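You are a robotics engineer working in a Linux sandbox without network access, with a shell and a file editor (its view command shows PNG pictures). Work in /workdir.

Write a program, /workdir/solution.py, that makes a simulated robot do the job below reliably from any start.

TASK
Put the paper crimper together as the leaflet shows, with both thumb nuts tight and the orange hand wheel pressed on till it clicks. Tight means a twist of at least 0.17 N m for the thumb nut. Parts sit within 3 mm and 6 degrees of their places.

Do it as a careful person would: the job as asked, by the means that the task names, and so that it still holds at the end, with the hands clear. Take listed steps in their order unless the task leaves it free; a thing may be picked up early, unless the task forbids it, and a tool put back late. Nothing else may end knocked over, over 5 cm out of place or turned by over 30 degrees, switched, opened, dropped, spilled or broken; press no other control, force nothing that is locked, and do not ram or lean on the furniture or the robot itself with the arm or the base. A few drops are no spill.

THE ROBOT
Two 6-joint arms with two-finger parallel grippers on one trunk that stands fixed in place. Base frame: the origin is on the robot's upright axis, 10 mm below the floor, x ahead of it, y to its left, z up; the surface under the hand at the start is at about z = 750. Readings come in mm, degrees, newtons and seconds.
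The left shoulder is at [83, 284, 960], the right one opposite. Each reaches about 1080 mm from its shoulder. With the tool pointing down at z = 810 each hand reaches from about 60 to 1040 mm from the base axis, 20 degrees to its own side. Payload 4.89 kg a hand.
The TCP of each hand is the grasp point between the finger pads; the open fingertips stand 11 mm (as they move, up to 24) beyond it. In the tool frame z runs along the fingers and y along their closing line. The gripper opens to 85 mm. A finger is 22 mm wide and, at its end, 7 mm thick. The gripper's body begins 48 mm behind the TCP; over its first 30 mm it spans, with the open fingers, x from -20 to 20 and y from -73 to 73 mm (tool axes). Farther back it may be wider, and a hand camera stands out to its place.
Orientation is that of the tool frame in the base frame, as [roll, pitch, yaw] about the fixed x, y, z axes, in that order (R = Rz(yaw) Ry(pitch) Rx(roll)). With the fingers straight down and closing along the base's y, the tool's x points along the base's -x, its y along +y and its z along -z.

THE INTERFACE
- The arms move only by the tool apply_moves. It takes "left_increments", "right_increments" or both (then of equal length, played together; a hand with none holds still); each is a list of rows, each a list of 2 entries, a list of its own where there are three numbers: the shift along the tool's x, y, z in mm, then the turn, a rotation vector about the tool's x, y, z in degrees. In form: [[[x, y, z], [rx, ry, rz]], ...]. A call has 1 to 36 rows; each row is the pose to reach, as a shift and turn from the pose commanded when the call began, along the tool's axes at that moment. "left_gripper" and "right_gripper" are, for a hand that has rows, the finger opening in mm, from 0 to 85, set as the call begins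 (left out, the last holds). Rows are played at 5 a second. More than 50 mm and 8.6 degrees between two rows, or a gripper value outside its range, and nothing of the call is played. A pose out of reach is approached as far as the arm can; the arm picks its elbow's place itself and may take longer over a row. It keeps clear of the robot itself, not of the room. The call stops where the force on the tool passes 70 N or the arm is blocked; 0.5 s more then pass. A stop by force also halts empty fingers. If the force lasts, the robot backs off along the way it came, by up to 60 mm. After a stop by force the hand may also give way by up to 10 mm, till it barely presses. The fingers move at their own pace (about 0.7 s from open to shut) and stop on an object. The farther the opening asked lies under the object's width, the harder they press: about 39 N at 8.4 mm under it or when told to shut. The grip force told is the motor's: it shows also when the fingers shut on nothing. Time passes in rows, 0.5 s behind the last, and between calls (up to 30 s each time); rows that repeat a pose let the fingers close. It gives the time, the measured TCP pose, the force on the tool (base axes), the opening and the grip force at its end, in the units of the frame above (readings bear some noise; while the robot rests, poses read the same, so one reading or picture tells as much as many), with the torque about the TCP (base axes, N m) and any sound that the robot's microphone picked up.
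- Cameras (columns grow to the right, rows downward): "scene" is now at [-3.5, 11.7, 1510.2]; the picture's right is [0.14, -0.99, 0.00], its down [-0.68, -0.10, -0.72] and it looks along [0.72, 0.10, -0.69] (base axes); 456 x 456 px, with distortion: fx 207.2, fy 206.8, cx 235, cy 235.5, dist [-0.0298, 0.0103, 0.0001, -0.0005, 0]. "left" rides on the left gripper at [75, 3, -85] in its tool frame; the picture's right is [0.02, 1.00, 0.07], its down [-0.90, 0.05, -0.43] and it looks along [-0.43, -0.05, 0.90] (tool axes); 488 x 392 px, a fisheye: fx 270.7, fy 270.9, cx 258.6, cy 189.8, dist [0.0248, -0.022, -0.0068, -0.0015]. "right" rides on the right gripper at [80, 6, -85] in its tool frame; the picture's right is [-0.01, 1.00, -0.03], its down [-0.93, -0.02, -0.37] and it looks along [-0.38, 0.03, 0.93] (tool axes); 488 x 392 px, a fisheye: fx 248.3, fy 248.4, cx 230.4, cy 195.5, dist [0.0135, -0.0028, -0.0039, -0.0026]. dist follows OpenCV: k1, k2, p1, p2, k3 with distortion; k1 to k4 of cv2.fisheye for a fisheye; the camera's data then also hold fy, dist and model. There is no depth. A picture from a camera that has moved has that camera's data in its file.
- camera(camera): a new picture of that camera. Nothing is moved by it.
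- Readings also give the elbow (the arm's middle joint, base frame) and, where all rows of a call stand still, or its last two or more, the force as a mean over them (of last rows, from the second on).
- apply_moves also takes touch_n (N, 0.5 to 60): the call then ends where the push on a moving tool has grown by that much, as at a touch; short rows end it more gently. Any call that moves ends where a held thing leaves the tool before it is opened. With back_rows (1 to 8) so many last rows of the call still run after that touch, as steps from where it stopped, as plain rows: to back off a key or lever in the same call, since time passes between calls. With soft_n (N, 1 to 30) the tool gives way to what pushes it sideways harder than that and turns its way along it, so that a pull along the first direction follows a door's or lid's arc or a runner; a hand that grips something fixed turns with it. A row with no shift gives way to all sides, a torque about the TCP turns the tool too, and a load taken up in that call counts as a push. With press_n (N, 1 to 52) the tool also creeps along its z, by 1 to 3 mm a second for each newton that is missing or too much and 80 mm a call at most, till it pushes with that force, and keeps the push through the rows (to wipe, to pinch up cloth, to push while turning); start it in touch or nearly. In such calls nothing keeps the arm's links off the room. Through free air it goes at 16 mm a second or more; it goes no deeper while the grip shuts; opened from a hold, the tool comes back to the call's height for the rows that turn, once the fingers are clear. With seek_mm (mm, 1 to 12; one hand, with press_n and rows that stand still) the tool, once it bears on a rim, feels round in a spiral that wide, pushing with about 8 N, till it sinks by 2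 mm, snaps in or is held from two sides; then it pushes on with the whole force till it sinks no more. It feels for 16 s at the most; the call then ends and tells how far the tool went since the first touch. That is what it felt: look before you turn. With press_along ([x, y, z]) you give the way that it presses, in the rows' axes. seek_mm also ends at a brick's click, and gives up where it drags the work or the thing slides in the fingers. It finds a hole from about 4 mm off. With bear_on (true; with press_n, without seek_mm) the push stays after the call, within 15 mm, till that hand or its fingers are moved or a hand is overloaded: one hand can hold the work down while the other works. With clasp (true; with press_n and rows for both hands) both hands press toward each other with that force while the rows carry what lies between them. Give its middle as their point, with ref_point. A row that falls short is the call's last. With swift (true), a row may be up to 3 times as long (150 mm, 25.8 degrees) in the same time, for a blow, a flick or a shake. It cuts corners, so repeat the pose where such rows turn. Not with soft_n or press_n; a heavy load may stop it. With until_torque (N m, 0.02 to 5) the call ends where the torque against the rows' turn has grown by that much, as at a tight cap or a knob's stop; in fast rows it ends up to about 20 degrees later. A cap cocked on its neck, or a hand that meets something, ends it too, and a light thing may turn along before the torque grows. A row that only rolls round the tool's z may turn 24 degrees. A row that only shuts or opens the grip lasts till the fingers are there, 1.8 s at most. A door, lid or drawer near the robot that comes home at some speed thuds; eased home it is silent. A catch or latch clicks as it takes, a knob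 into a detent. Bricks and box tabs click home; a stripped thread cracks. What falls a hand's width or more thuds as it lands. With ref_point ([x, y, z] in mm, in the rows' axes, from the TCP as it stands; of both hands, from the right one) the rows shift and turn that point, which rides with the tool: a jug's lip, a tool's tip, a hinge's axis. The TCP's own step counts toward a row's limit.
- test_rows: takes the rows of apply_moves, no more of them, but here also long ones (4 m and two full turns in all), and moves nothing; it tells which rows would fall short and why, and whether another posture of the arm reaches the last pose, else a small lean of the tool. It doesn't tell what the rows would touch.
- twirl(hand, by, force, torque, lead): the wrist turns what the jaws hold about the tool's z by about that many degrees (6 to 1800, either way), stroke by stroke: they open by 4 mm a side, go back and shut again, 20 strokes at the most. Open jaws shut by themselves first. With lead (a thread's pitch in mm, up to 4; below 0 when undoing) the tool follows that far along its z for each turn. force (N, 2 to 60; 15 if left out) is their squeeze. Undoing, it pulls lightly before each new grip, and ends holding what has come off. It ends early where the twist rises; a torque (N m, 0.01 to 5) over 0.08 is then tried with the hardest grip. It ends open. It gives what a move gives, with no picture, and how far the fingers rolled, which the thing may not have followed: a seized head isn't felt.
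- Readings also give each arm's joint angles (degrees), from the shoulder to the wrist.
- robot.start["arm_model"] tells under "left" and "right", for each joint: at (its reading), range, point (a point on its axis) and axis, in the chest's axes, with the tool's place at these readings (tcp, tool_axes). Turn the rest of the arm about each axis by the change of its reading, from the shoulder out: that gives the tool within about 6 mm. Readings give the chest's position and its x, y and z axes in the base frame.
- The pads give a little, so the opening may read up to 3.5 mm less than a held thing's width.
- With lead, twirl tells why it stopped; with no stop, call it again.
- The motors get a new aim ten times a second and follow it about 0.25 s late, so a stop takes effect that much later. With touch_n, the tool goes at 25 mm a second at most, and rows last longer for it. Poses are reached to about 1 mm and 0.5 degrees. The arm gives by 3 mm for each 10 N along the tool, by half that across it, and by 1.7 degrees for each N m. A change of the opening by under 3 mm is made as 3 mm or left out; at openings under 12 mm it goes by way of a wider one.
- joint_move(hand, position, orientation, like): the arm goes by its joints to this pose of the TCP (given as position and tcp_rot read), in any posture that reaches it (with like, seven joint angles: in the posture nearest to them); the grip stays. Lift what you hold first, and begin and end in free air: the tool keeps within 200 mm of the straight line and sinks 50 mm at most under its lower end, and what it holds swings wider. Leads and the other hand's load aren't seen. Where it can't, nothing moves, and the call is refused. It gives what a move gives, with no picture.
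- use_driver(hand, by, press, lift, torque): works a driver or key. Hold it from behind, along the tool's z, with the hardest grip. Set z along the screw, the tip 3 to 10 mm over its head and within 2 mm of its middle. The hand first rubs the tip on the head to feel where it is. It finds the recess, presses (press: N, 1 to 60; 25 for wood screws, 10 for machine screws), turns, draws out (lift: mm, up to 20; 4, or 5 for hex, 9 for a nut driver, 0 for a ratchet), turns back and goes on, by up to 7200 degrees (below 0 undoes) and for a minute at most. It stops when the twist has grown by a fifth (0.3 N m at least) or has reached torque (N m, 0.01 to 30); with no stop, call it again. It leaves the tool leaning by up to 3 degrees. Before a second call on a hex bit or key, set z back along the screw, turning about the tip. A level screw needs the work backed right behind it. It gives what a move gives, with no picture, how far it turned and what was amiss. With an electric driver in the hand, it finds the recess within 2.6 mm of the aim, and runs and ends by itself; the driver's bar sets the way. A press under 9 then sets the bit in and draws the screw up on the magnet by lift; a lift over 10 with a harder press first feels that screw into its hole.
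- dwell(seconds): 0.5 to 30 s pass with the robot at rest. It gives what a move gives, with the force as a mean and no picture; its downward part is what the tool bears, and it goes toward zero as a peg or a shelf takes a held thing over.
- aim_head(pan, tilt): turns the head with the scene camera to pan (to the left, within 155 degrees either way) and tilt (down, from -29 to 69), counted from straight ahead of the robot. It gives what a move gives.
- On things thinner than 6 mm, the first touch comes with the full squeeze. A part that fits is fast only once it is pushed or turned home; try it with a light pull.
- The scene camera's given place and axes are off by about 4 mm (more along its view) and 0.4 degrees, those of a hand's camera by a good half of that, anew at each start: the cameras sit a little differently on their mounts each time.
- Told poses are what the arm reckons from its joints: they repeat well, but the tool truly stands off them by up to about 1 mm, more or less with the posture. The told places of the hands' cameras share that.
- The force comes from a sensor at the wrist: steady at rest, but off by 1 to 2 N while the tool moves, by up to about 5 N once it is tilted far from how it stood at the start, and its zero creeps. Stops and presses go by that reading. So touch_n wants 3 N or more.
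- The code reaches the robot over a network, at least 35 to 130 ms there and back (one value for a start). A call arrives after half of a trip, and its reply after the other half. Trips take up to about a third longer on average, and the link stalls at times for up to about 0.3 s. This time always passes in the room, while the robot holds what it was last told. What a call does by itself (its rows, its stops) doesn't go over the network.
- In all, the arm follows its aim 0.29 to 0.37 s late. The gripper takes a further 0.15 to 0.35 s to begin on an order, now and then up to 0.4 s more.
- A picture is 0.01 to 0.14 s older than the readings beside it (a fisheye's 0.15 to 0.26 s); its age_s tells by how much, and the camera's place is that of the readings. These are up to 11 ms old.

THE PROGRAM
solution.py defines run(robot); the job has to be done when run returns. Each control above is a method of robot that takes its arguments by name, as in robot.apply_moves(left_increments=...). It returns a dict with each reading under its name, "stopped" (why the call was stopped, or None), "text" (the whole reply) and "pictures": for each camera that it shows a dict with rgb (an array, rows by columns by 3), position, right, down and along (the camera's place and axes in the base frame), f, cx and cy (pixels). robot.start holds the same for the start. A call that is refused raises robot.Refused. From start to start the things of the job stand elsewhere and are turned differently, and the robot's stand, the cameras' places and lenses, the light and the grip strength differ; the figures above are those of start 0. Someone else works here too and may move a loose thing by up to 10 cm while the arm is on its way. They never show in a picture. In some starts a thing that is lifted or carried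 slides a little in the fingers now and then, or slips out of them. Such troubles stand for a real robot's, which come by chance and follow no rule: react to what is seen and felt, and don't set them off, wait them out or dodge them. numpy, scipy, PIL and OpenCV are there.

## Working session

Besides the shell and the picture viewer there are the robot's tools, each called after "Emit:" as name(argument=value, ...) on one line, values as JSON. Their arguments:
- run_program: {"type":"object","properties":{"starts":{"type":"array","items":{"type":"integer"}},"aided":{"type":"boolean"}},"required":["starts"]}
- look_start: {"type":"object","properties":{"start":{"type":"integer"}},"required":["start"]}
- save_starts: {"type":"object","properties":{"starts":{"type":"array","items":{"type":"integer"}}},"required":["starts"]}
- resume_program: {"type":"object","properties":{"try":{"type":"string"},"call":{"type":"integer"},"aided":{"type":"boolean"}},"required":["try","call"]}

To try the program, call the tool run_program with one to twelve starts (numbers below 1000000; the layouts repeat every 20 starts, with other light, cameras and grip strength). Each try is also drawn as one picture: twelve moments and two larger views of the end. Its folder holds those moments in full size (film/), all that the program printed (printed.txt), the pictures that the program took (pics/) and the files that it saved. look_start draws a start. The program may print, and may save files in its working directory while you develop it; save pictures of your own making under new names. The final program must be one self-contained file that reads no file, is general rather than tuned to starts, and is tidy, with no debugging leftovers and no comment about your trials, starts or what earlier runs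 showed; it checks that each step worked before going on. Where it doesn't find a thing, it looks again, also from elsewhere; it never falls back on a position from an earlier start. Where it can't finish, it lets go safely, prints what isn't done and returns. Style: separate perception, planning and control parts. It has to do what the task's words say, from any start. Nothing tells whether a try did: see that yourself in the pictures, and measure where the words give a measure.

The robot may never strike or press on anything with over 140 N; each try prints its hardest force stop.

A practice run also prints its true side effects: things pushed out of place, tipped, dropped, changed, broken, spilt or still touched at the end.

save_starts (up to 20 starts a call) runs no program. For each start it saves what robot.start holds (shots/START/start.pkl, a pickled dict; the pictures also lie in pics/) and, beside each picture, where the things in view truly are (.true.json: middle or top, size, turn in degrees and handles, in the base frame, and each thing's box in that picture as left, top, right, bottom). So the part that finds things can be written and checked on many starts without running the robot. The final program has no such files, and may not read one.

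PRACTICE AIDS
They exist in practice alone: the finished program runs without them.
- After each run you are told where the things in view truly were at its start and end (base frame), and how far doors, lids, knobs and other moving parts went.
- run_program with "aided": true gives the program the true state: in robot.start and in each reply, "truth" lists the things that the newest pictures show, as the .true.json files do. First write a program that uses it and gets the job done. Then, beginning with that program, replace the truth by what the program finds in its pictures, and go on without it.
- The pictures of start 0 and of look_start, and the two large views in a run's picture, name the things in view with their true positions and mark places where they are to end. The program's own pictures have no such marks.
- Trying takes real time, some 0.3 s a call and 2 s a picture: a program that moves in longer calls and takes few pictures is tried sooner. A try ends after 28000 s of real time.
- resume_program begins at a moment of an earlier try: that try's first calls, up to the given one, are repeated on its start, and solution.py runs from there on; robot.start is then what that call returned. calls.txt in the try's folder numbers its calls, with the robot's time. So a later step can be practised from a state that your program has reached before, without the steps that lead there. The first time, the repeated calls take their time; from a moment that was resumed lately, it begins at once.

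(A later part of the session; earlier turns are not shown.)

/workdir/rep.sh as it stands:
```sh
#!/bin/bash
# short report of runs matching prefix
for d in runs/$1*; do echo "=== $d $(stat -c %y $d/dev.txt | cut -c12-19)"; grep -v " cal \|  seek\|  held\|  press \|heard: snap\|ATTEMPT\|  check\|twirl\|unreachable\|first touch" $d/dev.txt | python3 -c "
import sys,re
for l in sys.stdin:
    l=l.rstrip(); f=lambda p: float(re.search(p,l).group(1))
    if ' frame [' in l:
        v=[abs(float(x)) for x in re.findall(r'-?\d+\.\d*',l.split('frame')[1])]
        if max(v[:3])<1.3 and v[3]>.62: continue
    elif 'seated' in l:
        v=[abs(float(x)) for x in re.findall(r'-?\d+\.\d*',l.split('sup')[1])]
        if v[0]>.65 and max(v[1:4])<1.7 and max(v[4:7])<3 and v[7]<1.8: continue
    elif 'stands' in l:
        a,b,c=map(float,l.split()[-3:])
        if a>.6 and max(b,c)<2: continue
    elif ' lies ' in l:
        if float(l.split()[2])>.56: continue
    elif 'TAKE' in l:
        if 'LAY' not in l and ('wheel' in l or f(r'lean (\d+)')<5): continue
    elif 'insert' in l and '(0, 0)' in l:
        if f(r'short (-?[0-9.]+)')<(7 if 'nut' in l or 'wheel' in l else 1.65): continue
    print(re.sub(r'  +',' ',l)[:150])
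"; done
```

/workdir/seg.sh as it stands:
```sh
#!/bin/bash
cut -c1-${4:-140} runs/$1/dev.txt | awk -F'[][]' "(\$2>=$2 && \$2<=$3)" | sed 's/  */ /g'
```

Emit:
run_program(starts=[20,21,23,25,26,27,28,29,31,33,36,38])

```text
start 20: the program ran to its end; ended at 1414 s after 689 calls; force stops 0; side effects: none; picture: runs/048_start20/film.png
truly, at the start (base frame, mm): brass bearing middle [504.0, 306.0, 768.0], turned 89.0 degrees; brass bearing middle [450.0, 8.0, 768.0], turned 163.0 degrees; white bearing middle [499.0, 165.0, 773.0], turned -143.0 degrees; white bearing middle [440.0, 115.0, 773.0], turned -56.0 degrees; black bearing middle [467.0, 74.0, 769.0], turned -26.0 degrees; black bearing middle [672.0, 114.0, 769.0], turned -48.0 degrees; long roller middle [595.0, 271.0, 776.0], turned 4.0 degrees; short roller middle [661.0, 283.0, 772.0], turned -25.0 degrees; crimper bridge middle [689.0, -156.0, 772.0], turned -84.0 degrees; feed plate middle [596.0, -120.0, 773.0], turned -89.0 degrees; hand wheel middle [489.0, -26.0, 771.0], turned -61.0 degrees; thumb nut middle [538.0, -70.0, 768.0], turned 70.0 degrees; thumb nut middle [532.0, -145.0, 768.0], turned -26.0 degrees; crimper frame middle [593.0, 60.0, 808.0], turned -86.0 degrees; blue project board middle [569.0, 58.0, 764.0], turned -86.0 degrees; leaflet middle [861.0, 76.0, 883.0], turned -81.0 degrees
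truly, at the end (base frame, mm): brass bearing middle [606.0, 116.0, 792.0], turned 93.0 degrees; white bearing middle [606.0, 116.0, 810.0], turned -87.0 degrees; white bearing middle [612.0, 2.0, 810.0], turned -87.0 degrees; black bearing middle [606.0, 116.0, 829.0], turned -87.0 degrees; black bearing middle [611.0, 2.0, 829.0], turned -87.0 degrees; long roller middle [609.0, 51.0, 799.0], turned 3.0 degrees; short roller middle [609.0, 58.0, 821.0], turned -177.0 degrees; crimper bridge middle [609.0, 59.0, 841.0], turned -87.0 degrees; feed plate middle [565.0, 58.0, 810.0], turned -88.0 degrees; hand wheel middle [613.0, -21.0, 799.0], turned -177.0 degrees; thumb nut middle [624.0, 117.0, 852.0], turned -7.0 degrees; thumb nut middle [595.0, 2.0, 852.0], turned -111.0 degrees; crimper frame middle [596.0, 59.0, 808.0], turned -87.0 degrees; blue project board middle [569.0, 58.0, 764.0], turned -86.0 degrees
[88] feed plate: it has slid in the fingers
[108] feed plate: it is not where it was

start 21: the program ran to its end; ended at 1533 s after 797 calls; force stops 0; side effects: none; picture: runs/048_start21/film.png
truly, at the start (base frame, mm): brass bearing middle [408.0, -121.0, 756.0], turned -11.0 degrees; brass bearing middle [595.0, 17.0, 756.0], turned -147.0 degrees; white bearing middle [443.0, 209.0, 761.0], turned -28.0 degrees; white bearing middle [616.0, 124.0, 761.0], turned -11.0 degrees; black bearing middle [430.0, 253.0, 757.0], turned 174.0 degrees; black bearing middle [298.0, 2.0, 746.0], turned 134.0 degrees; long roller middle [521.0, 214.0, 765.0], turned -2.0 degrees; short roller middle [588.0, 219.0, 765.0], turned -2.0 degrees; crimper bridge middle [575.0, -209.0, 760.0], turned -109.0 degrees; feed plate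 middle [479.0, -181.0, 761.0], turned 80.0 degrees; hand wheel middle [374.0, -293.0, 759.0], turned 85.0 degrees; thumb nut middle [417.0, -228.0, 756.0], turned 54.0 degrees; thumb nut middle [399.0, -13.0, 756.0], turned -173.0 degrees; crimper frame middle [496.0, 1.0, 797.0], turned -92.0 degrees; leaflet middle [771.0, -83.0, 871.0], turned -87.0 degrees; blue project board middle [471.0, 2.0, 752.0], turned -92.0 degrees
truly, at the end (base frame, mm): brass bearing middle [514.0, 60.0, 781.0], turned -93.0 degrees; white bearing middle [514.0, 60.0, 799.0], turned -93.0 degrees; white bearing middle [507.0, -56.0, 799.0], turned 87.0 degrees; black bearing middle [514.0, 59.0, 818.0], turned 87.0 degrees; black bearing middle [507.0, -56.0, 818.0], turned 87.0 degrees; long roller middle [510.0, -6.0, 787.0], turned -3.0 degrees; short roller middle [510.0, 1.0, 810.0], turned -3.0 degrees; crimper bridge middle [510.0, 1.0, 830.0], turned -93.0 degrees; feed plate middle [465.0, 4.0, 799.0], turned 87.0 degrees; hand wheel middle [506.0, -79.0, 787.0], turned -3.0 degrees; thumb nut middle [531.0, 58.0, 841.0], turned -27.0 degrees; thumb nut middle [489.0, -55.0, 841.0], turned -157.0 degrees; crimper frame middle [497.0, 3.0, 797.0], turned -93.0 degrees; blue project board middle [471.0, 2.0, 752.0], turned -92.0 degrees
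[589] thumb nut: it has slid in the fingers
[622] thumb nut: it has slid in the fingers
[654] thumb nut: it has slid in the fingers

start 23: the program ran to its end; ended at 1517 s after 743 calls; force stops 0; side effects: none; picture: runs/048_start23/film.png
truly, at the start (base frame, mm): brass bearing middle [506.0, 146.0, 763.0], turned -69.0 degrees; brass bearing middle [406.0, -49.0, 763.0], turned 159.0 degrees; white bearing middle [669.0, 4.0, 768.0], turned -128.0 degrees; white bearing middle [465.0, -109.0, 768.0], turned 88.0 degrees; black bearing middle [647.0, -170.0, 764.0], turned -143.0 degrees; black bearing middle [389.0, 100.0, 760.0], turned 118.0 degrees; long roller middle [595.0, 104.0, 772.0], turned -3.0 degrees; short roller middle [663.0, 109.0, 768.0], turned -150.0 degrees; crimper bridge middle [618.0, -325.0, 766.0], turned -132.0 degrees; feed plate middle [549.0, -291.0, 769.0], turned -96.0 degrees; hand wheel middle [409.0, -201.0, 766.0], turned -172.0 degrees; thumb nut middle [472.0, -299.0, 763.0], turned -46.0 degrees; thumb nut middle [461.0, -376.0, 763.0], turned 4.0 degrees; crimper frame middle [568.0, -109.0, 805.0], turned -93.0 degrees; blue project board middle [543.0, -108.0, 759.0], turned -93.0 degrees; leaflet middle [854.0, -104.0, 878.0], turned -105.0 degrees
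truly, at the end (base frame, mm): brass bearing middle [584.0, -51.0, 788.0], turned -92.0 degrees; white bearing middle [579.0, -167.0, 807.0], turned 88.0 degrees; black bearing middle [579.0, -166.0, 826.0], turned -92.0 degrees; long roller middle [582.0, -118.0, 795.0], turned -2.0 degrees; crimper bridge middle [581.0, -109.0, 838.0], turned -92.0 degrees; feed plate middle [536.0, -106.0, 806.0], turned -92.0 degrees; hand wheel middle [578.0, -191.0, 795.0], turned -3.0 degrees; thumb nut middle [562.0, -166.0, 849.0], turned -90.0 degrees; thumb nut middle [601.0, -52.0, 849.0], turned -158.0 degrees; crimper frame middle [568.0, -108.0, 805.0], turned -92.0 degrees; blue project board middle [543.0, -108.0, 759.0], turned -93.0 degrees
[402] black bearing: it has slid in the fingers
[519] thumb nut: it has slid in the fingers
[540] thumb nut: it is not where it was

start 25: the program ran to its end; ended at 1281 s after 676 calls; force stops 0; side effects: none; picture: runs/048_start25/film.png
truly, at the start (base frame, mm): brass bearing middle [471.0, 263.0, 764.0], turned 20.0 degrees; brass bearing middle [389.0, 261.0, 764.0], turned -122.0 degrees; white bearing middle [466.0, 12.0, 769.0], turned -160.0 degrees; white bearing middle [439.0, 219.0, 769.0], turned -92.0 degrees; black bearing middle [438.0, -146.0, 765.0], turned -3.0 degrees; black bearing middle [484.0, 203.0, 765.0], turned -119.0 degrees; long roller middle [551.0, 210.0, 768.0], turned -1.0 degrees; short roller middle [638.0, 212.0, 772.0], turned 178.0 degrees; crimper bridge middle [620.0, -249.0, 768.0], turned -90.0 degrees; feed plate middle [528.0, -201.0, 769.0], turned -95.0 degrees; hand wheel middle [378.0, -20.0, 767.0], turned 155.0 degrees; thumb nut middle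 [522.0, -114.0, 764.0], turned 63.0 degrees; thumb nut middle [637.0, -104.0, 764.0], turned -110.0 degrees; crimper frame middle [544.0, -13.0, 806.0], turned -92.0 degrees; leaflet middle [831.0, -39.0, 877.0], turned -86.0 degrees; blue project board middle [518.0, -13.0, 759.0], turned -92.0 degrees
truly, at the end (base frame, mm): brass bearing middle [561.0, 45.0, 789.0], turned 88.0 degrees; white bearing middle [557.0, -74.0, 808.0], turned 88.0 degrees; white bearing middle [561.0, 45.0, 808.0], turned -92.0 degrees; black bearing middle [557.0, -74.0, 828.0], turned -92.0 degrees; black bearing middle [561.0, 45.0, 828.0], turned -92.0 degrees; long roller middle [559.0, -23.0, 796.0], turned -2.0 degrees; short roller middle [559.0, -14.0, 820.0], turned 178.0 degrees; crimper bridge middle [559.0, -15.0, 840.0], turned -92.0 degrees; feed plate middle [512.0, -13.0, 808.0], turned -92.0 degrees; hand wheel middle [556.0, -99.0, 796.0], turned -2.0 degrees; thumb nut middle [579.0, 45.0, 851.0], turned -16.0 degrees; thumb nut middle [539.0, -73.0, 851.0], turned -80.0 degrees; crimper frame middle [545.0, -14.0, 806.0], turned -92.0 degrees; blue project board middle [518.0, -13.0, 759.0], turned -92.0 degrees

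start 26: the program ran to its end; ended at 1307 s after 679 calls; force stops 0; side effects: none; picture: runs/048_start26/film.png
truly, at the start (base frame, mm): brass bearing middle [479.0, 2.0, 756.0], turned -119.0 degrees; brass bearing middle [481.0, -74.0, 756.0], turned -53.0 degrees; white bearing middle [557.0, 56.0, 761.0], turned -54.0 degrees; white bearing middle [462.0, 137.0, 761.0], turned 40.0 degrees; black bearing middle [515.0, -105.0, 757.0], turned 65.0 degrees; black bearing middle [577.0, 155.0, 757.0], turned 73.0 degrees; long roller middle [645.0, 97.0, 765.0], turned -4.0 degrees; short roller middle [728.0, 76.0, 760.0], turned 50.0 degrees; crimper bridge middle [666.0, -345.0, 760.0], turned 77.0 degrees; feed plate middle [580.0, -327.0, 761.0], turned -89.0 degrees; hand wheel middle [501.0, -181.0, 759.0], turned 72.0 degrees; thumb nut middle [576.0, -220.0, 756.0], turned 19.0 degrees; thumb nut middle [686.0, -225.0, 756.0], turned -39.0 degrees; crimper frame middle [610.0, -123.0, 799.0], turned -94.0 degrees; blue project board middle [584.0, -121.0, 751.0], turned -94.0 degrees
truly, at the end (base frame, mm): brass bearing middle [629.0, -65.0, 782.0], turned -94.0 degrees; white bearing middle [620.0, -184.0, 801.0], turned 86.0 degrees; black bearing middle [620.0, -184.0, 821.0], turned 85.0 degrees; long roller middle [624.0, -133.0, 788.0], turned -4.0 degrees; crimper bridge middle [625.0, -124.0, 833.0], turned 86.0 degrees; feed plate middle [578.0, -120.0, 800.0], turned 86.0 degrees; hand wheel middle [618.0, -209.0, 788.0], turned -4.0 degrees; thumb nut middle [602.0, -182.0, 844.0], turned -116.0 degrees; thumb nut middle [647.0, -66.0, 844.0], turned -77.0 degrees; crimper frame middle [610.0, -123.0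, 799.0], turned -94.0 degrees; blue project board middle [585.0, -121.0, 751.0], turned -94.0 degrees

start 27: the program ran to its end; ended at 1306 s after 667 calls; force stops 0; side effects: none; picture: runs/048_start27/film.png
truly, at the start (base frame, mm): brass bearing middle [457.0, 243.0, 757.0], turned 120.0 degrees; brass bearing middle [388.0, -97.0, 757.0], turned 105.0 degrees; white bearing middle [374.0, 85.0, 762.0], turned -112.0 degrees; white bearing middle [602.0, -28.0, 762.0], turned 14.0 degrees; black bearing middle [579.0, 89.0, 758.0], turned 3.0 degrees; black bearing middle [342.0, -20.0, 758.0], turned -102.0 degrees; long roller middle [524.0, 215.0, 763.0], turned 10.0 degrees; short roller middle [628.0, 189.0, 762.0], turned -145.0 degrees; crimper bridge middle [606.0, -269.0, 761.0], turned -81.0 degrees; feed plate middle [506.0, -213.0, 763.0], turned 111.0 degrees; hand wheel middle [533.0, -276.0, 760.0], turned -62.0 degrees; thumb nut middle [611.0, -130.0, 757.0], turned 62.0 degrees; thumb nut middle [407.0, -326.0, 757.0], turned 11.0 degrees; leaflet middle [781.0, 40.0, 871.0], turned -86.0 degrees; crimper frame middle [520.0, -26.0, 799.0], turned -91.0 degrees; blue project board middle [495.0, -25.0, 753.0], turned -91.0 degrees
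truly, at the end (base frame, mm): brass bearing middle [535.0, 36.0, 783.0], turned 88.0 degrees; white bearing middle [532.0, -83.0, 802.0], turned -91.0 degrees; black bearing middle [532.0, -82.0, 821.0], turned -91.0 degrees; long roller middle [534.0, -32.0, 789.0], turned -1.0 degrees; crimper bridge middle [533.0, -22.0, 834.0], turned 89.0 degrees; feed plate middle [487.0, -22.0, 801.0], turned -92.0 degrees; hand wheel middle [532.0, -107.0, 789.0], turned 179.0 degrees; thumb nut middle [553.0, 36.0, 845.0], turned 106.0 degrees; thumb nut middle [514.0, -82.0, 845.0], turned 109.0 degrees; crimper frame middle [519.0, -22.0, 799.0], turned -91.0 degrees; blue project board middle [495.0, -25.0, 753.0], turned -91.0 degrees

start 28: the program ran to its end; ended at 1403 s after 703 calls; force stops 0; side effects: none; picture: runs/048_start28/film.png
truly, at the start (base frame, mm): brass bearing middle [512.0, 290.0, 751.0], turned -50.0 degrees; brass bearing middle [454.0, 42.0, 751.0], turned -136.0 degrees; white bearing middle [669.0, 4.0, 756.0], turned -78.0 degrees; white bearing middle [700.0, 148.0, 756.0], turned 3.0 degrees; black bearing middle [438.0, -95.0, 752.0], turned -129.0 degrees; black bearing middle [368.0, 276.0, 740.0], turned -88.0 degrees; long roller middle [592.0, 217.0, 759.0], turned 3.0 degrees; short roller middle [659.0, 227.0, 759.0], turned 3.0 degrees; crimper bridge middle [675.0, -243.0, 755.0], turned -109.0 degrees; feed plate middle [581.0, -196.0, 756.0], turned 96.0 degrees; hand wheel middle [597.0, -310.0, 754.0], turned 65.0 degrees; thumb nut middle [467.0, -232.0, 751.0], turned -133.0 degrees; thumb nut middle [511.0, -214.0, 751.0], turned -135.0 degrees; crimper frame middle [585.0, 1.0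, 792.0], turned -87.0 degrees; blue project board middle [560.0, 0.0, 746.0], turned -87.0 degrees; leaflet middle [852.0, -87.0, 865.0], turned -85.0 degrees
truly, at the end (base frame, mm): brass bearing middle [603.0, -53.0, 776.0], turned -87.0 degrees; brass bearing middle [597.0, 63.0, 776.0], turned -87.0 degrees; white bearing middle [597.0, 63.0, 794.0], turned -87.0 degrees; white bearing middle [603.0, -53.0, 794.0], turned 93.0 degrees; black bearing middle [602.0, -53.0, 813.0], turned -87.0 degrees; black bearing middle [597.0, 62.0, 813.0], turned -87.0 degrees; long roller middle [600.0, -4.0, 782.0], turned 3.0 degrees; short roller middle [600.0, 4.0, 805.0], turned 3.0 degrees; crimper bridge middle [600.0, 5.0, 826.0], turned -87.0 degrees; feed plate middle [554.0, 2.0, 794.0], turned 92.0 degrees; hand wheel middle [604.0, -77.0, 782.0], turned 3.0 degrees; thumb nut middle [614.0, 64.0, 836.0], turned -76.0 degrees; thumb nut middle [585.0, -54.0, 836.0], turned -80.0 degrees; crimper frame middle [586.0, 4.0, 792.0], turned -87.0 degrees; blue project board middle [560.0, 0.0, 746.0], turned -87.0 degrees
[364] black bearing: it has slid in the fingers

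start 29: the program ran to its end; ended at 1604 s after 763 calls; force stops 0; side effects: none; picture: runs/048_start29/film.png
truly, at the start (base frame, mm): brass bearing middle [459.0, 100.0, 764.0], turned 52.0 degrees; brass bearing middle [505.0, 210.0, 764.0], turned -58.0 degrees; white bearing middle [540.0, -106.0, 769.0], turned -178.0 degrees; white bearing middle [421.0, 150.0, 769.0], turned 44.0 degrees; black bearing middle [473.0, 296.0, 765.0], turned 102.0 degrees; black bearing middle [340.0, 47.0, 753.0], turned 16.0 degrees; long roller middle [575.0, 234.0, 772.0], turned 1.0 degrees; short roller middle [643.0, 243.0, 772.0], turned -179.0 degrees; crimper bridge middle [648.0, -223.0, 768.0], turned 118.0 degrees; feed plate middle [559.0, -185.0, 769.0], turned 84.0 degrees; hand wheel middle [477.0, -258.0, 767.0], turned 60.0 degrees; thumb nut middle [477.0, -19.0, 764.0], turned 167.0 degrees; thumb nut middle [451.0, -127.0, 764.0], turned -122.0 degrees; crimper frame middle [561.0, 16.0, 805.0], turned -89.0 degrees; blue project board middle [536.0, 16.0, 759.0], turned -89.0 degrees; leaflet middle [831.0, -59.0, 878.0], turned -93.0 degrees
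truly, at the end (base frame, mm): brass bearing middle [575.0, 75.0, 789.0], turned -89.0 degrees; white bearing middle [577.0, -43.0, 808.0], turned 91.0 degrees; white bearing middle [575.0, 75.0, 808.0], turned 91.0 degrees; black bearing middle [575.0, 75.0, 827.0], turned 92.0 degrees; black bearing middle [577.0, -42.0, 827.0], turned -89.0 degrees; long roller middle [577.0, 7.0, 795.0], turned 1.0 degrees; short roller middle [576.0, 16.0, 819.0], turned -179.0 degrees; crimper bridge middle [576.0, 17.0, 839.0], turned -89.0 degrees; feed plate middle [530.0, 16.0, 807.0], turned 91.0 degrees; hand wheel middle [578.0, -67.0, 795.0], turned 1.0 degrees; thumb nut middle [560.0, -43.0, 850.0], turned -44.0 degrees; thumb nut middle [593.0, 75.0, 850.0], turned 104.0 degrees; crimper frame middle [563.0, 16.0, 805.0], turned -89.0 degrees; blue project board middle [536.0, 16.0, 759.0], turned -89.0 degrees
[113] brass bearing: it is not where it was

start 31: the program ran to its end; ended at 1471 s after 712 calls; force stops 0; side effects: none; picture: runs/048_start31/film.png
truly, at the start (base frame, mm): brass bearing middle [455.0, 272.0, 765.0], turned -109.0 degrees; brass bearing middle [360.0, -70.0, 765.0], turned -119.0 degrees; white bearing middle [351.0, 43.0, 770.0], turned -137.0 degrees; white bearing middle [438.0, 189.0, 770.0], turned -156.0 degrees; black bearing middle [346.0, 151.0, 766.0], turned 167.0 degrees; black bearing middle [314.0, 251.0, 761.0], turned 91.0 degrees; long roller middle [524.0, 234.0, 773.0], turned -2.0 degrees; short roller middle [594.0, 240.0, 769.0], turned -142.0 degrees; crimper bridge middle [569.0, -227.0, 769.0], turned 39.0 degrees; feed plate middle [483.0, -170.0, 770.0], turned -95.0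 degrees; hand wheel middle [427.0, -283.0, 768.0], turned 141.0 degrees; thumb nut middle [394.0, 115.0, 765.0], turned -44.0 degrees; thumb nut middle [401.0, 72.0, 765.0], turned -146.0 degrees; crimper frame middle [500.0, 16.0, 807.0], turned -92.0 degrees; blue project board middle [474.0, 17.0, 760.0], turned -92.0 degrees; leaflet middle [784.0, 14.0, 879.0], turned -90.0 degrees
truly, at the end (base frame, mm): brass bearing middle [516.0, 75.0, 790.0], turned -92.0 degrees; brass bearing middle [513.0, -44.0, 790.0], turned -92.0 degrees; white bearing middle [513.0, -43.0, 809.0], turned -92.0 degrees; black bearing middle [512.0, -43.0, 829.0], turned 88.0 degrees; long roller middle [514.0, 7.0, 797.0], turned -2.0 degrees; crimper bridge middle [513.0, 16.0, 841.0], turned 88.0 degrees; feed plate middle [468.0, 17.0, 808.0], turned -92.0 degrees; hand wheel middle [512.0, -68.0, 797.0], turned -2.0 degrees; thumb nut middle [534.0, 74.0, 852.0], turned -144.0 degrees; thumb nut middle [495.0, -42.0, 852.0], turned 42.0 degrees; crimper frame middle [500.0, 16.0, 807.0], turned -92.0 degrees; blue project board middle [474.0, 17.0, 760.0], turned -92.0 degrees
[157] brass bearing: it is not between the fingers

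start 33: the program ran to its end; ended at 1377 s after 642 calls; force stops 0; side effects: none; picture: runs/048_start33/film.png
truly, at the start (base frame, mm): brass bearing middle [505.0, 8.0, 764.0], turned 127.0 degrees; brass bearing middle [582.0, 218.0, 764.0], turned 73.0 degrees; white bearing middle [742.0, 20.0, 768.0], turned -22.0 degrees; white bearing middle [484.0, -157.0, 768.0], turned -33.0 degrees; black bearing middle [562.0, 272.0, 764.0], turned 44.0 degrees; black bearing middle [465.0, 66.0, 764.0], turned 162.0 degrees; long roller middle [659.0, 227.0, 772.0], turned -1.0 degrees; short roller middle [727.0, 234.0, 772.0], turned 179.0 degrees; crimper bridge middle [705.0, -221.0, 767.0], turned 70.0 degrees; feed plate middle [628.0, -191.0, 769.0], turned -82.0 degrees; hand wheel middle [467.0, -205.0, 766.0], turned -160.0 degrees; thumb nut middle [548.0, -155.0, 764.0], turned 27.0 degrees; thumb nut middle [536.0, -56.0, 764.0], turned -68.0 degrees; crimper frame middle [639.0, 11.0, 805.0], turned -91.0 degrees; blue project board middle [613.0, 11.0, 759.0], turned -91.0 degrees
truly, at the end (base frame, mm): brass bearing middle [652.0, 68.0, 789.0], turned 89.0 degrees; white bearing middle [652.0, 68.0, 807.0], turned -91.0 degrees; white bearing middle [650.0, -49.0, 807.0], turned -91.0 degrees; black bearing middle [652.0, 69.0, 827.0], turned 90.0 degrees; black bearing middle [650.0, -48.0, 827.0], turned -90.0 degrees; long roller middle [651.0, 1.0, 795.0], turned -1.0 degrees; short roller middle [651.0, 10.0, 819.0], turned 179.0 degrees; crimper bridge middle [651.0, 11.0, 839.0], turned 90.0 degrees; feed plate middle [605.0, 10.0, 807.0], turned -90.0 degrees; hand wheel middle [650.0, -73.0, 795.0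], turned 179.0 degrees; thumb nut middle [633.0, -48.0, 850.0], turned 42.0 degrees; thumb nut middle [669.0, 69.0, 850.0], turned -49.0 degrees; crimper frame middle [637.0, 10.0, 805.0], turned -91.0 degrees; blue project board middle [614.0, 11.0, 759.0], turned -91.0 degrees
[148] brass bearing: it is not where it was
[155] brass bearing: it is not where it was

start 36: the program ran to its end; ended at 1300 s after 652 calls; force stops 0; side effects: none; picture: runs/048_start36/film.png
truly, at the start (base frame, mm): brass bearing middle [577.0, 189.0, 750.0], turned -31.0 degrees; brass bearing middle [549.0, 25.0, 750.0], turned -100.0 degrees; white bearing middle [499.0, 115.0, 755.0], turned -64.0 degrees; white bearing middle [590.0, 50.0, 755.0], turned 0.0 degrees; black bearing middle [483.0, 0.0, 751.0], turned 11.0 degrees; black bearing middle [463.0, -46.0, 747.0], turned -60.0 degrees; long roller middle [661.0, 126.0, 758.0], turned 1.0 degrees; short roller middle [736.0, 129.0, 754.0], turned -42.0 degrees; crimper bridge middle [731.0, -304.0, 754.0], turned -87.0 degrees; feed plate middle [650.0, -257.0, 755.0], turned -104.0 degrees; hand wheel middle [524.0, -368.0, 753.0], turned -134.0 degrees; thumb nut middle [510.0, -107.0, 750.0], turned 79.0 degrees; thumb nut middle [492.0, -276.0, 750.0], turned 124.0 degrees; crimper frame middle [648.0, -83.0, 790.0], turned -89.0 degrees; blue project board middle [623.0, -84.0, 746.0], turned -89.0 degrees; leaflet middle [925.0, -96.0, 865.0], turned -92.0 degrees
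truly, at the end (base frame, mm): brass bearing middle [660.0, -25.0, 774.0], turned -89.0 degrees; white bearing middle [662.0, -138.0, 792.0], turned -89.0 degrees; white bearing middle [659.0, -25.0, 792.0], turned 91.0 degrees; black bearing middle [659.0, -25.0, 811.0], turned 91.0 degrees; black bearing middle [662.0, -138.0, 811.0], turned -88.0 degrees; long roller middle [661.0, -89.0, 781.0], turned 1.0 degrees; short roller middle [661.0, -82.0, 803.0], turned -179.0 degrees; crimper bridge middle [661.0, -80.0, 823.0], turned 91.0 degrees; feed plate middle [617.0, -81.0, 792.0], turned -89.0 degrees; hand wheel middle [662.0, -161.0, 781.0], turned -179.0 degrees; thumb nut middle [645.0, -138.0, 833.0], turned -35.0 degrees; thumb nut middle [677.0, -24.0, 833.0], turned -28.0 degrees; crimper frame middle [647.0, -81.0, 790.0], turned -89.0 degrees; blue project board middle [623.0, -84.0, 746.0], turned -89.0 degrees

start 38: the program ran to its end; ended at 1635 s after 810 calls; force stops 0; side effects: none; picture: runs/048_start38/film.png
truly, at the start (base frame, mm): brass bearing middle [431.0, 104.0, 751.0], turned -160.0 degrees; brass bearing middle [465.0, 167.0, 751.0], turned 96.0 degrees; white bearing middle [375.0, 156.0, 756.0], turned -11.0 degrees; white bearing middle [488.0, -101.0, 756.0], turned 99.0 degrees; black bearing middle [448.0, 323.0, 752.0], turned -34.0 degrees; black bearing middle [379.0, 90.0, 752.0], turned -85.0 degrees; long roller middle [540.0, 283.0, 755.0], turned 42.0 degrees; short roller middle [604.0, 297.0, 759.0], turned -174.0 degrees; crimper bridge middle [647.0, -149.0, 755.0], turned -58.0 degrees; feed plate middle [548.0, -108.0, 756.0], turned 80.0 degrees; hand wheel middle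 [529.0, -204.0, 754.0], turned 135.0 degrees; thumb nut middle [387.0, 29.0, 751.0], turned -133.0 degrees; thumb nut middle [452.0, -20.0, 751.0], turned 57.0 degrees; crimper frame middle [545.0, 76.0, 791.0], turned -84.0 degrees; blue project board middle [521.0, 73.0, 747.0], turned -84.0 degrees; leaflet middle [827.0, 96.0, 866.0], turned -77.0 degrees
truly, at the end (base frame, mm): brass bearing middle [562.0, 27.0, 775.0], turned -86.0 degrees; brass bearing middle [554.0, 138.0, 775.0], turned 94.0 degrees; white bearing middle [554.0, 138.0, 793.0], turned 94.0 degrees; white bearing middle [562.0, 27.0, 793.0], turned 94.0 degrees; black bearing middle [554.0, 138.0, 811.0], turned -86.0 degrees; black bearing middle [562.0, 27.0, 811.0], turned -86.0 degrees; long roller middle [559.0, 74.0, 781.0], turned 4.0 degrees; short roller middle [558.0, 82.0, 804.0], turned -176.0 degrees; crimper bridge middle [559.0, 82.0, 823.0], turned 94.0 degrees; feed plate middle [515.0, 78.0, 792.0], turned 94.0 degrees; hand wheel middle [564.0, 4.0, 781.0], turned 4.0 degrees; thumb nut middle [571.0, 138.0, 833.0], turned 117.0 degrees; thumb nut middle [545.0, 25.0, 833.0], turned -69.0 degrees; crimper frame middle [545.0, 81.0, 791.0], turned -86.0 degrees; blue project board middle [521.0, 73.0, 747.0], turned -84.0 degrees
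[120] brass bearing: it is not between the fingers
[672] hand wheel: the right hand was stopped: stopped in row 9 (right hand): the held thing left the tool; the commanded pose is now the measured one
```

```bash
cd /workdir; ./rep.sh 048 | grep -v " bed \| centre \|roller wiggle\|at seat\|^\[[0-9]*\] lies 0.[45]" | cut -c1-135; grep -ho "heard: [a-z ,]*" runs/048*/dev.txt | sort | uniq -c
```

```text
=== runs/048_start20 07:16:36
[88] !! feed plate: it has slid in the fingers
[108] !! feed plate: it is not where it was
[264] seated feed plate sup 0.65 [-0.4 0.3 -0.4] [ 1.1 0.1 -0.7] -0.3
[264] seated long roller sup 0.62 [0.6 0.4 0.1] [0. 1.6 0.4] 1.9
[301] seated feed plate sup 0.64 [-0.3 -0.1 -0.6] [ 0.1 0.1 -0.6] -0.5
[338] seated feed plate sup 0.64 [-0.5 0.1 -0.2] [ 1.2 0.4 -0.6] 0.0
[381] seated short roller sup 0.64 [ 0.1 0.1 -0. ] [0. 0.4 0.2] 0.5
[556] twist 72.60 [0.1, 0.06, 0.02, -0.01, 0.14, 0.14, 0.19, 0.22, 0.26, 0.26, 0.34, 0.36] 26 33 [-0.5 1.1 8.3]
[624] twist 71.00 [0.05, 0.2, 0.18, 0.24, 0.23, 0.23, 0.33, 0.3, 0.35] 33 34 [-1.6 -2.7 11.1]
[634] frame [0.3 1.5] -1.5 sup 0.76
[676] pressed 44.19 2.22
=== runs/048_start21 07:17:48
[375] insert black bearing (0, 0) short 2.4 [-1. 0.1 5.5]
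[376] insert black bearing wiggle short 2.4 [-1.2 0.1 5.3]
[388] insert black bearing (0, 0) short 2.5 [-0.7 0.3 5.3]
[389] insert black bearing wiggle short 2.6 [-0.8 -0.1 5.5]
[413] TAKE black bearing left [298.1 1.8 745.8] lean 0 hold [-8. 0. 19.] open 23 w 18.2/18.2 err [ 0.5 -0.2 0.2] LAY
[481] stands 0.74 2.02 1.72
[559] twist 38.80 [0.0, 0.02, -0.02, -0.05, 0.07, 0.13, 0.11, 0.16, 0.2, 0.25, 0.29, 0.36] 33 37 [-0.6 0.9 9.6]
[589] !! thumb nut: it has slid in the fingers
[622] !! thumb nut: it has slid in the fingers
[654] !! thumb nut: it has slid in the fingers
[728] twist 37.90 [0.11, 0.19, 0.2, 0.18, -0.01, 0.15, 0.09, 0.08, 0.15, 0.15, 0.14, 0.22, 0.17, 0.38, 0.37] 31 38 [ 1.5 -1.3 9.4]
[778] insert hand wheel (0, 0) short 8.8 [ 0.4 -3.6 -0.2]
[779] insert hand wheel seek short -3.0 [-0.1 -1.8 -0.3]
[784] pressed 19.52 1.48
[796] frame [-2.3 0.2] 0.2 sup 0.79
=== runs/048_start23 07:17:03
[393] TAKE black bearing left [388.4 100.2 757.4] lean 44 hold [ 0. 0. 24.] open 23 w 18.4/18.3 err [-0.1 0.5 -0.2]
[402] !! black bearing: it has slid in the fingers
[519] !! thumb nut: it has slid in the fingers
[540] !! thumb nut: it is not where it was
[619] twist 72.50 [0.14, 0.18, 0.18, 0.22, 0.28, 0.3, 0.36] 34 35 [ 0.9 0.6 11. ]
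[683] twist 73.30 [0.2, 0.21, 0.27, 0.25, 0.28, 0.29, 0.32] 35 35 [-4.7 -0.5 12.4]
[693] seated thumb nut sup 0.84 [ 0.1 -0.3 -0.3] [-3.4 -0.2 0. ] -0.2
[730] pressed 24.86 1.63
=== runs/048_start25 07:10:03
[246] TAKE white bearing left [466. 11.6 768.5] lean 15 hold [ 0. 0. 16.3] open 44 w 29.6/29.7 err [-0.3 0.3 0.4] LAY
[405] insert black bearing (0, 0) short 15.1 [-0.1 -0.9 3.7]
[406] insert black bearing seek short -0.1 [-0.1 -0.5 1.7]
[546] twist 39.70 [-0.15, -0.04, 0.22, 0.28, 0.28, 0.33] 34 36 [-3.1 -2.8 13.6]
[589] insert thumb nut (0, 0) short 10.3 [-2.1 -0.2 4. ]
[590] insert thumb nut seek short 4.7 [-0.9 -0.5 3.1]
[620] twist 38.40 [0.01, 0.06, 0.04, 0.03, 0.08, 0.15, 0.26, 0.29, 0.32, 0.3] 33 34 [-2.8 -1.9 11.9]
[663] pressed 10.44 1.51
[675] seated hand wheel sup 0.84 [0.7 0.1 1.2] [-0. -3.1 -0.6] 1.9
=== runs/048_start26 07:12:10
[105] seated feed plate sup 0.74 [ 0.1 -0.4 1.3] [ 0.2 -1.8 -0.1] 2.4
[469] seated feed plate sup 0.74 [-0.1 -0.5 1.5] [ 0.6 -1.9 -0. ] 2.7
[537] twist 74.00 [-0.12, -0.15, 0.08, 0.24, 0.31, 0.35, 0.34] 30 34 [0.2 1.2 8.7]
[547] seated feed plate sup 0.76 [-0.2 -0.4 1.6] [-0.1 -2.2 0.1] 3.0
[614] twist 74.10 [0.09, 0.19, 0.22, 0.25, 0.32, 0.3] 28 28 [-2.6 -0.8 13.8]
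[624] seated feed plate sup 0.75 [-0.1 -0.4 1.4] [ 0.6 -1.9 0.2] 2.6
[666] pressed 40.24 2.64
[678] seated hand wheel sup 0.88 [ 1.3 0.4 -0.6] [-0. -2.6 -0.4] 2.2
=== runs/048_start27 07:11:22
[353] frame [-1.5 -0.3] 0.2 sup 0.75
[529] twist 38.70 [0.15, 0.18, 0.09, 0.16, 0.1, 0.08, 0.2, 0.2, 0.25, 0.32, 0.37] 31 38 [ 2.1 -1.2 10.8]
[539] seated feed plate sup 0.81 [-0.4 -0.2 1.4] [ 0.3 -2.2 -0.3] 2.8
[608] twist 38.70 [0.11, 0.09, 0.18, 0.02, 0.19, 0.11, 0.12, -0.01, 0.22, 0.28, 0.27, 0.33] 30 38 [ 1.3 -1.6 10.9]
[638] stands 0.91 2.02 0.35
[654] pressed 21.98 1.80
=== runs/048_start28 07:22:28
[364] !! black bearing: it has slid in the fingers
[546] twist 76.30 [0.02, 0.02, 0.02, 0.01, 0.02, 0.02, 0.01, 0.01, 0.02, 0.03, 0.02, 0.03, 0.0, 0.01, 0.02] 28 30 [-2.8 -1.9 13.9]
[570] twist 76.30 [0.12, 0.14, 0.19, 0.22, 0.26, 0.3, 0.3] 29 30 [-2.5 -2. 11.3]
[637] twist 76.50 [0.13, 0.18, 0.18, 0.22, 0.24, 0.31, 0.31, 0.3] 29 30 [-2.1 -2.1 10.4]
[681] insert hand wheel (0, 0) short 8.4 [ 0.7 -4.4 -0.2]
[682] insert hand wheel seek short -3.2 [ 0.6 -1.7 -0.2]
[690] pressed 29.60 1.60
[702] frame [-1.7 0.2] 0.3 sup 0.69
=== runs/048_start29 07:17:46
[113] !! brass bearing: it is not where it was
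[189] TAKE brass bearing left [408.8 114.2 763.4] lean 0 hold [ 0. 0. 20.4] open 43 w 29.2/29.3 err [ 0.6 -0.6 0.4] LAY
[398] seated short roller sup 0.62 [ 0.7 -0.1 0.1] [ 0. -0.1 -0.4] 0.2
[468] TAKE black bearing left [339.4 46.3 752.6] lean 45 hold [ 0. 0. 24.9] open 43 w 29.2/29.3 err [ 0.2 -0.4 0.1] LAY
[493] TAKE black bearing left [408.3 243.2 765.8] lean 45 hold [ 0. 0. 24.9] open 43 w 29.2/29.3 err [-0.5 0.2 -0.2] LAY
[634] twist 96.10 [0.08, 0.16, 0.32, 0.3, 0.37] 36 37 [-2.8 -1.8 12.8]
[644] frame [ 1.6 -1.6] -0.4 sup 0.72
[700] twist 96.60 [0.11, 0.08, 0.16, 0.16, 0.22, 0.24, 0.25, 0.36, 0.35] 31 36 [ 1.7 -0.8 8.1]
[710] frame [-1.4 2.6] 0.2 sup 0.86
[750] pressed 36.47 2.20
=== runs/048_start31 07:14:29
[157] lies 0.18 0.19 0.02
[157] !! brass bearing: it is not between the fingers
[289] insert white bearing (0, 0) short 38.9 [ 0.3 -2. 2.4]
[290] insert white bearing seek short 0.1 [0.8 0.6 2.2]
[408] insert black bearing (0, 0) short 14.3 [-0.2 0.1 3.3]
[409] insert black bearing seek short 0.1 [0.7 0. 1.1]
[437] TAKE black bearing left [315. 251. 759.6] lean 9 hold [-8. 0. 17.] open 33 w 18.8/18.7 err [-0.7 0.4 -0.5] LAY
[554] insert thumb nut (0, 0) short 7.2 [ 0.3 -0.3 2.4]
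[580] twist 38.70 [0.19, 0.12, 0.24, 0.32, 0.04, 0.39, 0.4] 31 38 [ 0.3 5.5 14.3]
[622] insert thumb nut (0, 0) short 7.1 [0.3 0.4 3.4]
[648] twist 38.60 [0.06, 0.14, 0.24, 0.22, 0.2, 0.24, 0.24, 0.29, 0.3, 0.32] 31 34 [-1.7 2. 12.8]
[699] pressed 40.70 1.71
=== runs/048_start33 07:12:19
[148] !! brass bearing: it is not where it was
[155] !! brass bearing: it is not where it was
[520] twist 91.70 [0.15, 0.11, 0.28, 0.29, 0.29, 0.39] 34 34 [-3.1 -2.2 13. ]
[530] frame [ 1.3 -1.9] -0.8 sup 0.69
[586] twist 91.40 [0.13, 0.17, 0.19, 0.21, 0.3, 0.31, 0.29] 33 34 [-3.4 -2.7 11.4]
[629] pressed 7.79 1.19
[641] seated hand wheel sup 0.91 [1.2 0.1 0.1] [ 0. -1.6 -0.5] 1.8
=== runs/048_start36 07:15:01
[405] TAKE black bearing left [461.8 -45.2 746.8] lean 30 hold [ 0. 0. 24.1] open 32 w 18.1/17.9 err [-0.1 0.6 0.4]
[528] twist 43.40 [0.11, 0.11, 0.08, -0.04, 0.1, 0.2, 0.16, 0.26, 0.23, 0.34, 0.34] 24 34 [ 0.3 -0.6 9.9]
[595] twist 43.60 [0.12, 0.18, 0.23, 0.25, 0.22, 0.28, 0.37] 34 34 [-3. -1.3 11.9]
[605] frame [-1.4 0.6] 0.4 sup 0.86
[639] pressed 12.93 1.82
[651] seated hand wheel sup 0.85 [ 1.3 -0.4 -0.3] [-0. -3.3 -1.2] 2.5
=== runs/048_start38 07:23:14
[120] lies 0.38 0.15 0.02
[120] !! brass bearing: it is not between the fingers
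[328] insert white bearing (0, 0) short 35.2 [-0.3 0.1 3. ]
[329] insert white bearing seek short -0.3 [-7.3 0.6 8.8]
[338] frame [-3.4 0.4] -1.4 sup 0.76
[368] insert short roller (0, 0) short 4.5 [-0.1 -0.1 3.3]
[413] insert black bearing (0, 0) short 1.9 [-0.2 0.4 3.2]
[414] insert black bearing wiggle short 1.8 [-0.9 0. 5.8]
[426] insert black bearing (0, 0) short 1.8 [-0.2 -0.1 3.3]
[427] insert black bearing wiggle short 1.8 [-0.4 -0.1 5.4]
[574] twist 49.90 [0.08, 0.04, 0.08, 0.14, 0.19, 0.18, 0.22, 0.29, 0.28, 0.34] 27 30 [ 0.1 -1. 10.2]
[644] twist 49.90 [0.1, 0.13, 0.18, 0.18, 0.23, 0.2, 0.18, 0.33, 0.3, 0.31] 28 29 [-2.1 -2.9 12.4]
[672] apply_moves 1413.6 ['heard: thud', 'stopped in row 9 (right hand): the held thing left the tool; the commanded pose is now the me
[672] !! hand wheel: the right hand was stopped: stopped in row 9 (right hand): the held thing left the tool; the commanded pose is now
[715] TAKE hand wheel right [574.7 -75.2 757.3] lean 21 hold [-0. 0. 19.3] open 53 w 38.5/38.9 err [-0.4 0.6 -0.4] LAY
[753] TAKE hand wheel right [ 429.9 -170. 764.3] lean 30 hold [-4. 0. 19.3] open 53 w 38.5/38.9 err [0. 0. 0.6] LAY
[797] pressed 6.88 1.43
     12 heard: snap
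      1 heard: thud
```

```bash
cd /workdir && ./seg.sh 048_start21 355 400 110; ./seg.sh 048_start21 570 700 110 | grep -v twirl; ./seg.sh 048_start33 135 170 130
```

```text
[357] lies 0.75 0.23 0.03
[359] TAKE black bearing left [429.7 252.8 757.3] lean 0 hold [ 0. 0. 24.] open 32 w 18.2/18.2 err [ 0.6 -0.4
[361] held black bearing [-0.2 0.2 0. ] [ 0. -0. -0.] sup 0.69 w 18.2
[365] held black bearing [ 0.3 -0.1 0. ] [-0. -0. -0.] sup 0.64 w 18.2
[365] stands 0.78 0.80 0.30
[368] held black bearing [1. 0. 0.] [ 0. -0.1 -0. ] sup 0.65 w 18.2
[375] insert black bearing (0, 0) short 2.4 [-1. 0.1 5.5]
[376] insert black bearing wiggle short 2.4 [-1.2 0.1 5.3]
[379] held black bearing [1.8 0. 0. ] [ 0. 0. -0.] sup 0.68 w 18.2
[388] insert black bearing (0, 0) short 2.5 [-0.7 0.3 5.3]
[389] insert black bearing wiggle short 2.6 [-0.8 -0.1 5.5]
[398] frame [0. 0.1] 0.0 sup 0.74
[398] seated black bearing sup 0.78 [ 0.2 0.6 -0.1] [-0.8 -0.3 0.6] -0.0
[398] ATTEMPT black bearing t 662.6 cpu 34
[581] lies 0.92 0.25 0.04
[583] TAKE thumb nut right [ 417.6 -227.1 756.3] lean 0 hold [ 0. 0. 20.8] open 38 w 23.8/23.7 err [-0.2 -
[585] held thumb nut [-0.4 0.1 0. ] [ 0. -0. 0.] sup 0.86 w 23.8
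[589] held thumb nut [ 0.2 -0.2 0. ] [-0. 0. 0.] sup 0.71 w 23.8
[589] !! thumb nut: it has slid in the fingers
[589] ATTEMPT thumb nut t 1074.6 cpu 50
[602] frame [0.2 0.1] 0.1 sup 0.75
[614] lies 0.93 0.13 0.06
[616] TAKE thumb nut right [ 347.9 -149.4 756.3] lean 0 hold [ 0. 0. 20.8] open 38 w 23.8/23.7 err [ 0.1 -
[618] held thumb nut [-0.1 0.1 0. ] [-0. -0.1 0. ] sup 0.87 w 23.8
[622] held thumb nut [ 0. -0.1 0. ] [-0. 0. 0.] sup 0.72 w 23.8
[622] !! thumb nut: it has slid in the fingers
[622] ATTEMPT thumb nut t 1126.6 cpu 51
[634] frame [-0.2 0.1] 0.0 sup 0.77
[646] lies 0.90 0.14 0.03
[648] TAKE thumb nut right [ 346.4 -149.1 756.3] lean 0 hold [ 0. 0. 20.8] open 38 w 23.8/23.7 err [-0.2 -
[650] held thumb nut [ 0. -0. 0.] [-0. -0. 0.] sup 0.87 w 23.8
[654] held thumb nut [-0. 0. 0.] [0. 0. 0.] sup 0.76 w 23.8
[654] !! thumb nut: it has slid in the fingers
[654] ATTEMPT thumb nut t 1177.7 cpu 52
[666] frame [ 0.2 -0.2] 0.0 sup 0.76
[672] check hand wheel [ 374.9 -292.3 759.2] sup 0.94 0.95 [ 0.9 -1.1 -1.6] [ 0.1 -0.1 -0. ]
[677] lies 0.90 0.31 0.06
[679] TAKE thumb nut right [ 347. -149.1 756.3] lean 0 hold [ 0. 0. 20.8] open 38 w 23.8/23.7 err [0.8 0.
[681] held thumb nut [ 0.2 -0.3 0. ] [-0. 0. 0.] sup 0.83 w 23.8
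[685] held thumb nut [-0.1 0.2 0. ] [ 0. 0. -0.] sup 0.76 w 23.8
[685] stands 0.83 0.43 0.26
[690] held thumb nut [-0.3 0.1 0. ] [ 0. 0. -0.] sup 0.84 w 23.8
[695] insert thumb nut (0, 0) short 4.9 [-0.5 -0.3 2.9]
[140] frame [-0.1 0.1] 0.1 sup 0.73
[140] seated brass bearing sup 0.82 [ 0.1 -0.7 -0.1] [-0.1 -0.3 0.5] -0.0
[140] ATTEMPT brass bearing t 246.2 cpu 28
[148] check brass bearing [580.9 217.7 763.5] sup 0.58 0.26 [-0.2 0.2 1. ] [ 1.7 -1.7 0.1]
[148] seek brass bearing [581.9 219.1 760.9] 0 sup 0.58 tilt 2
[148] bed brass bearing [0. 0. 2.6] [-1.2 1.4 0. ] 3.1
[148] seek brass bearing [579.7 217.1 767. ] 1 sup 0.57 tilt 2
[148] bed brass bearing [ 0. 0. -3.5] [-2.1 -0.4 -0. ] 4.0
[148] !! brass bearing: it is not where it was
[148] ATTEMPT brass bearing t 257.9 cpu 32
[155] check brass bearing [580.9 218.2 763.5] sup 0.24 0.34 [-0.8 0.8 2.3] [170.9 -42. -0.9]
[155] bed brass bearing [ 0. 0. -2.3] [ 3.8 -1.5 -0. ] 3.2
[155] seek brass bearing [610.1 147.9 764.2] 0 sup 0.77 tilt 4
[155] !! brass bearing: it is not where it was
[155] ATTEMPT brass bearing t 271.2 cpu 34
[168] lies 0.86 0.45 0.05
[170] TAKE brass bearing left [610. 147.6 763.5] lean 0 hold [ 0. 0. 21.] open 33 w 18.4/18.5 err [-0.6 0.2 0.2] 
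```

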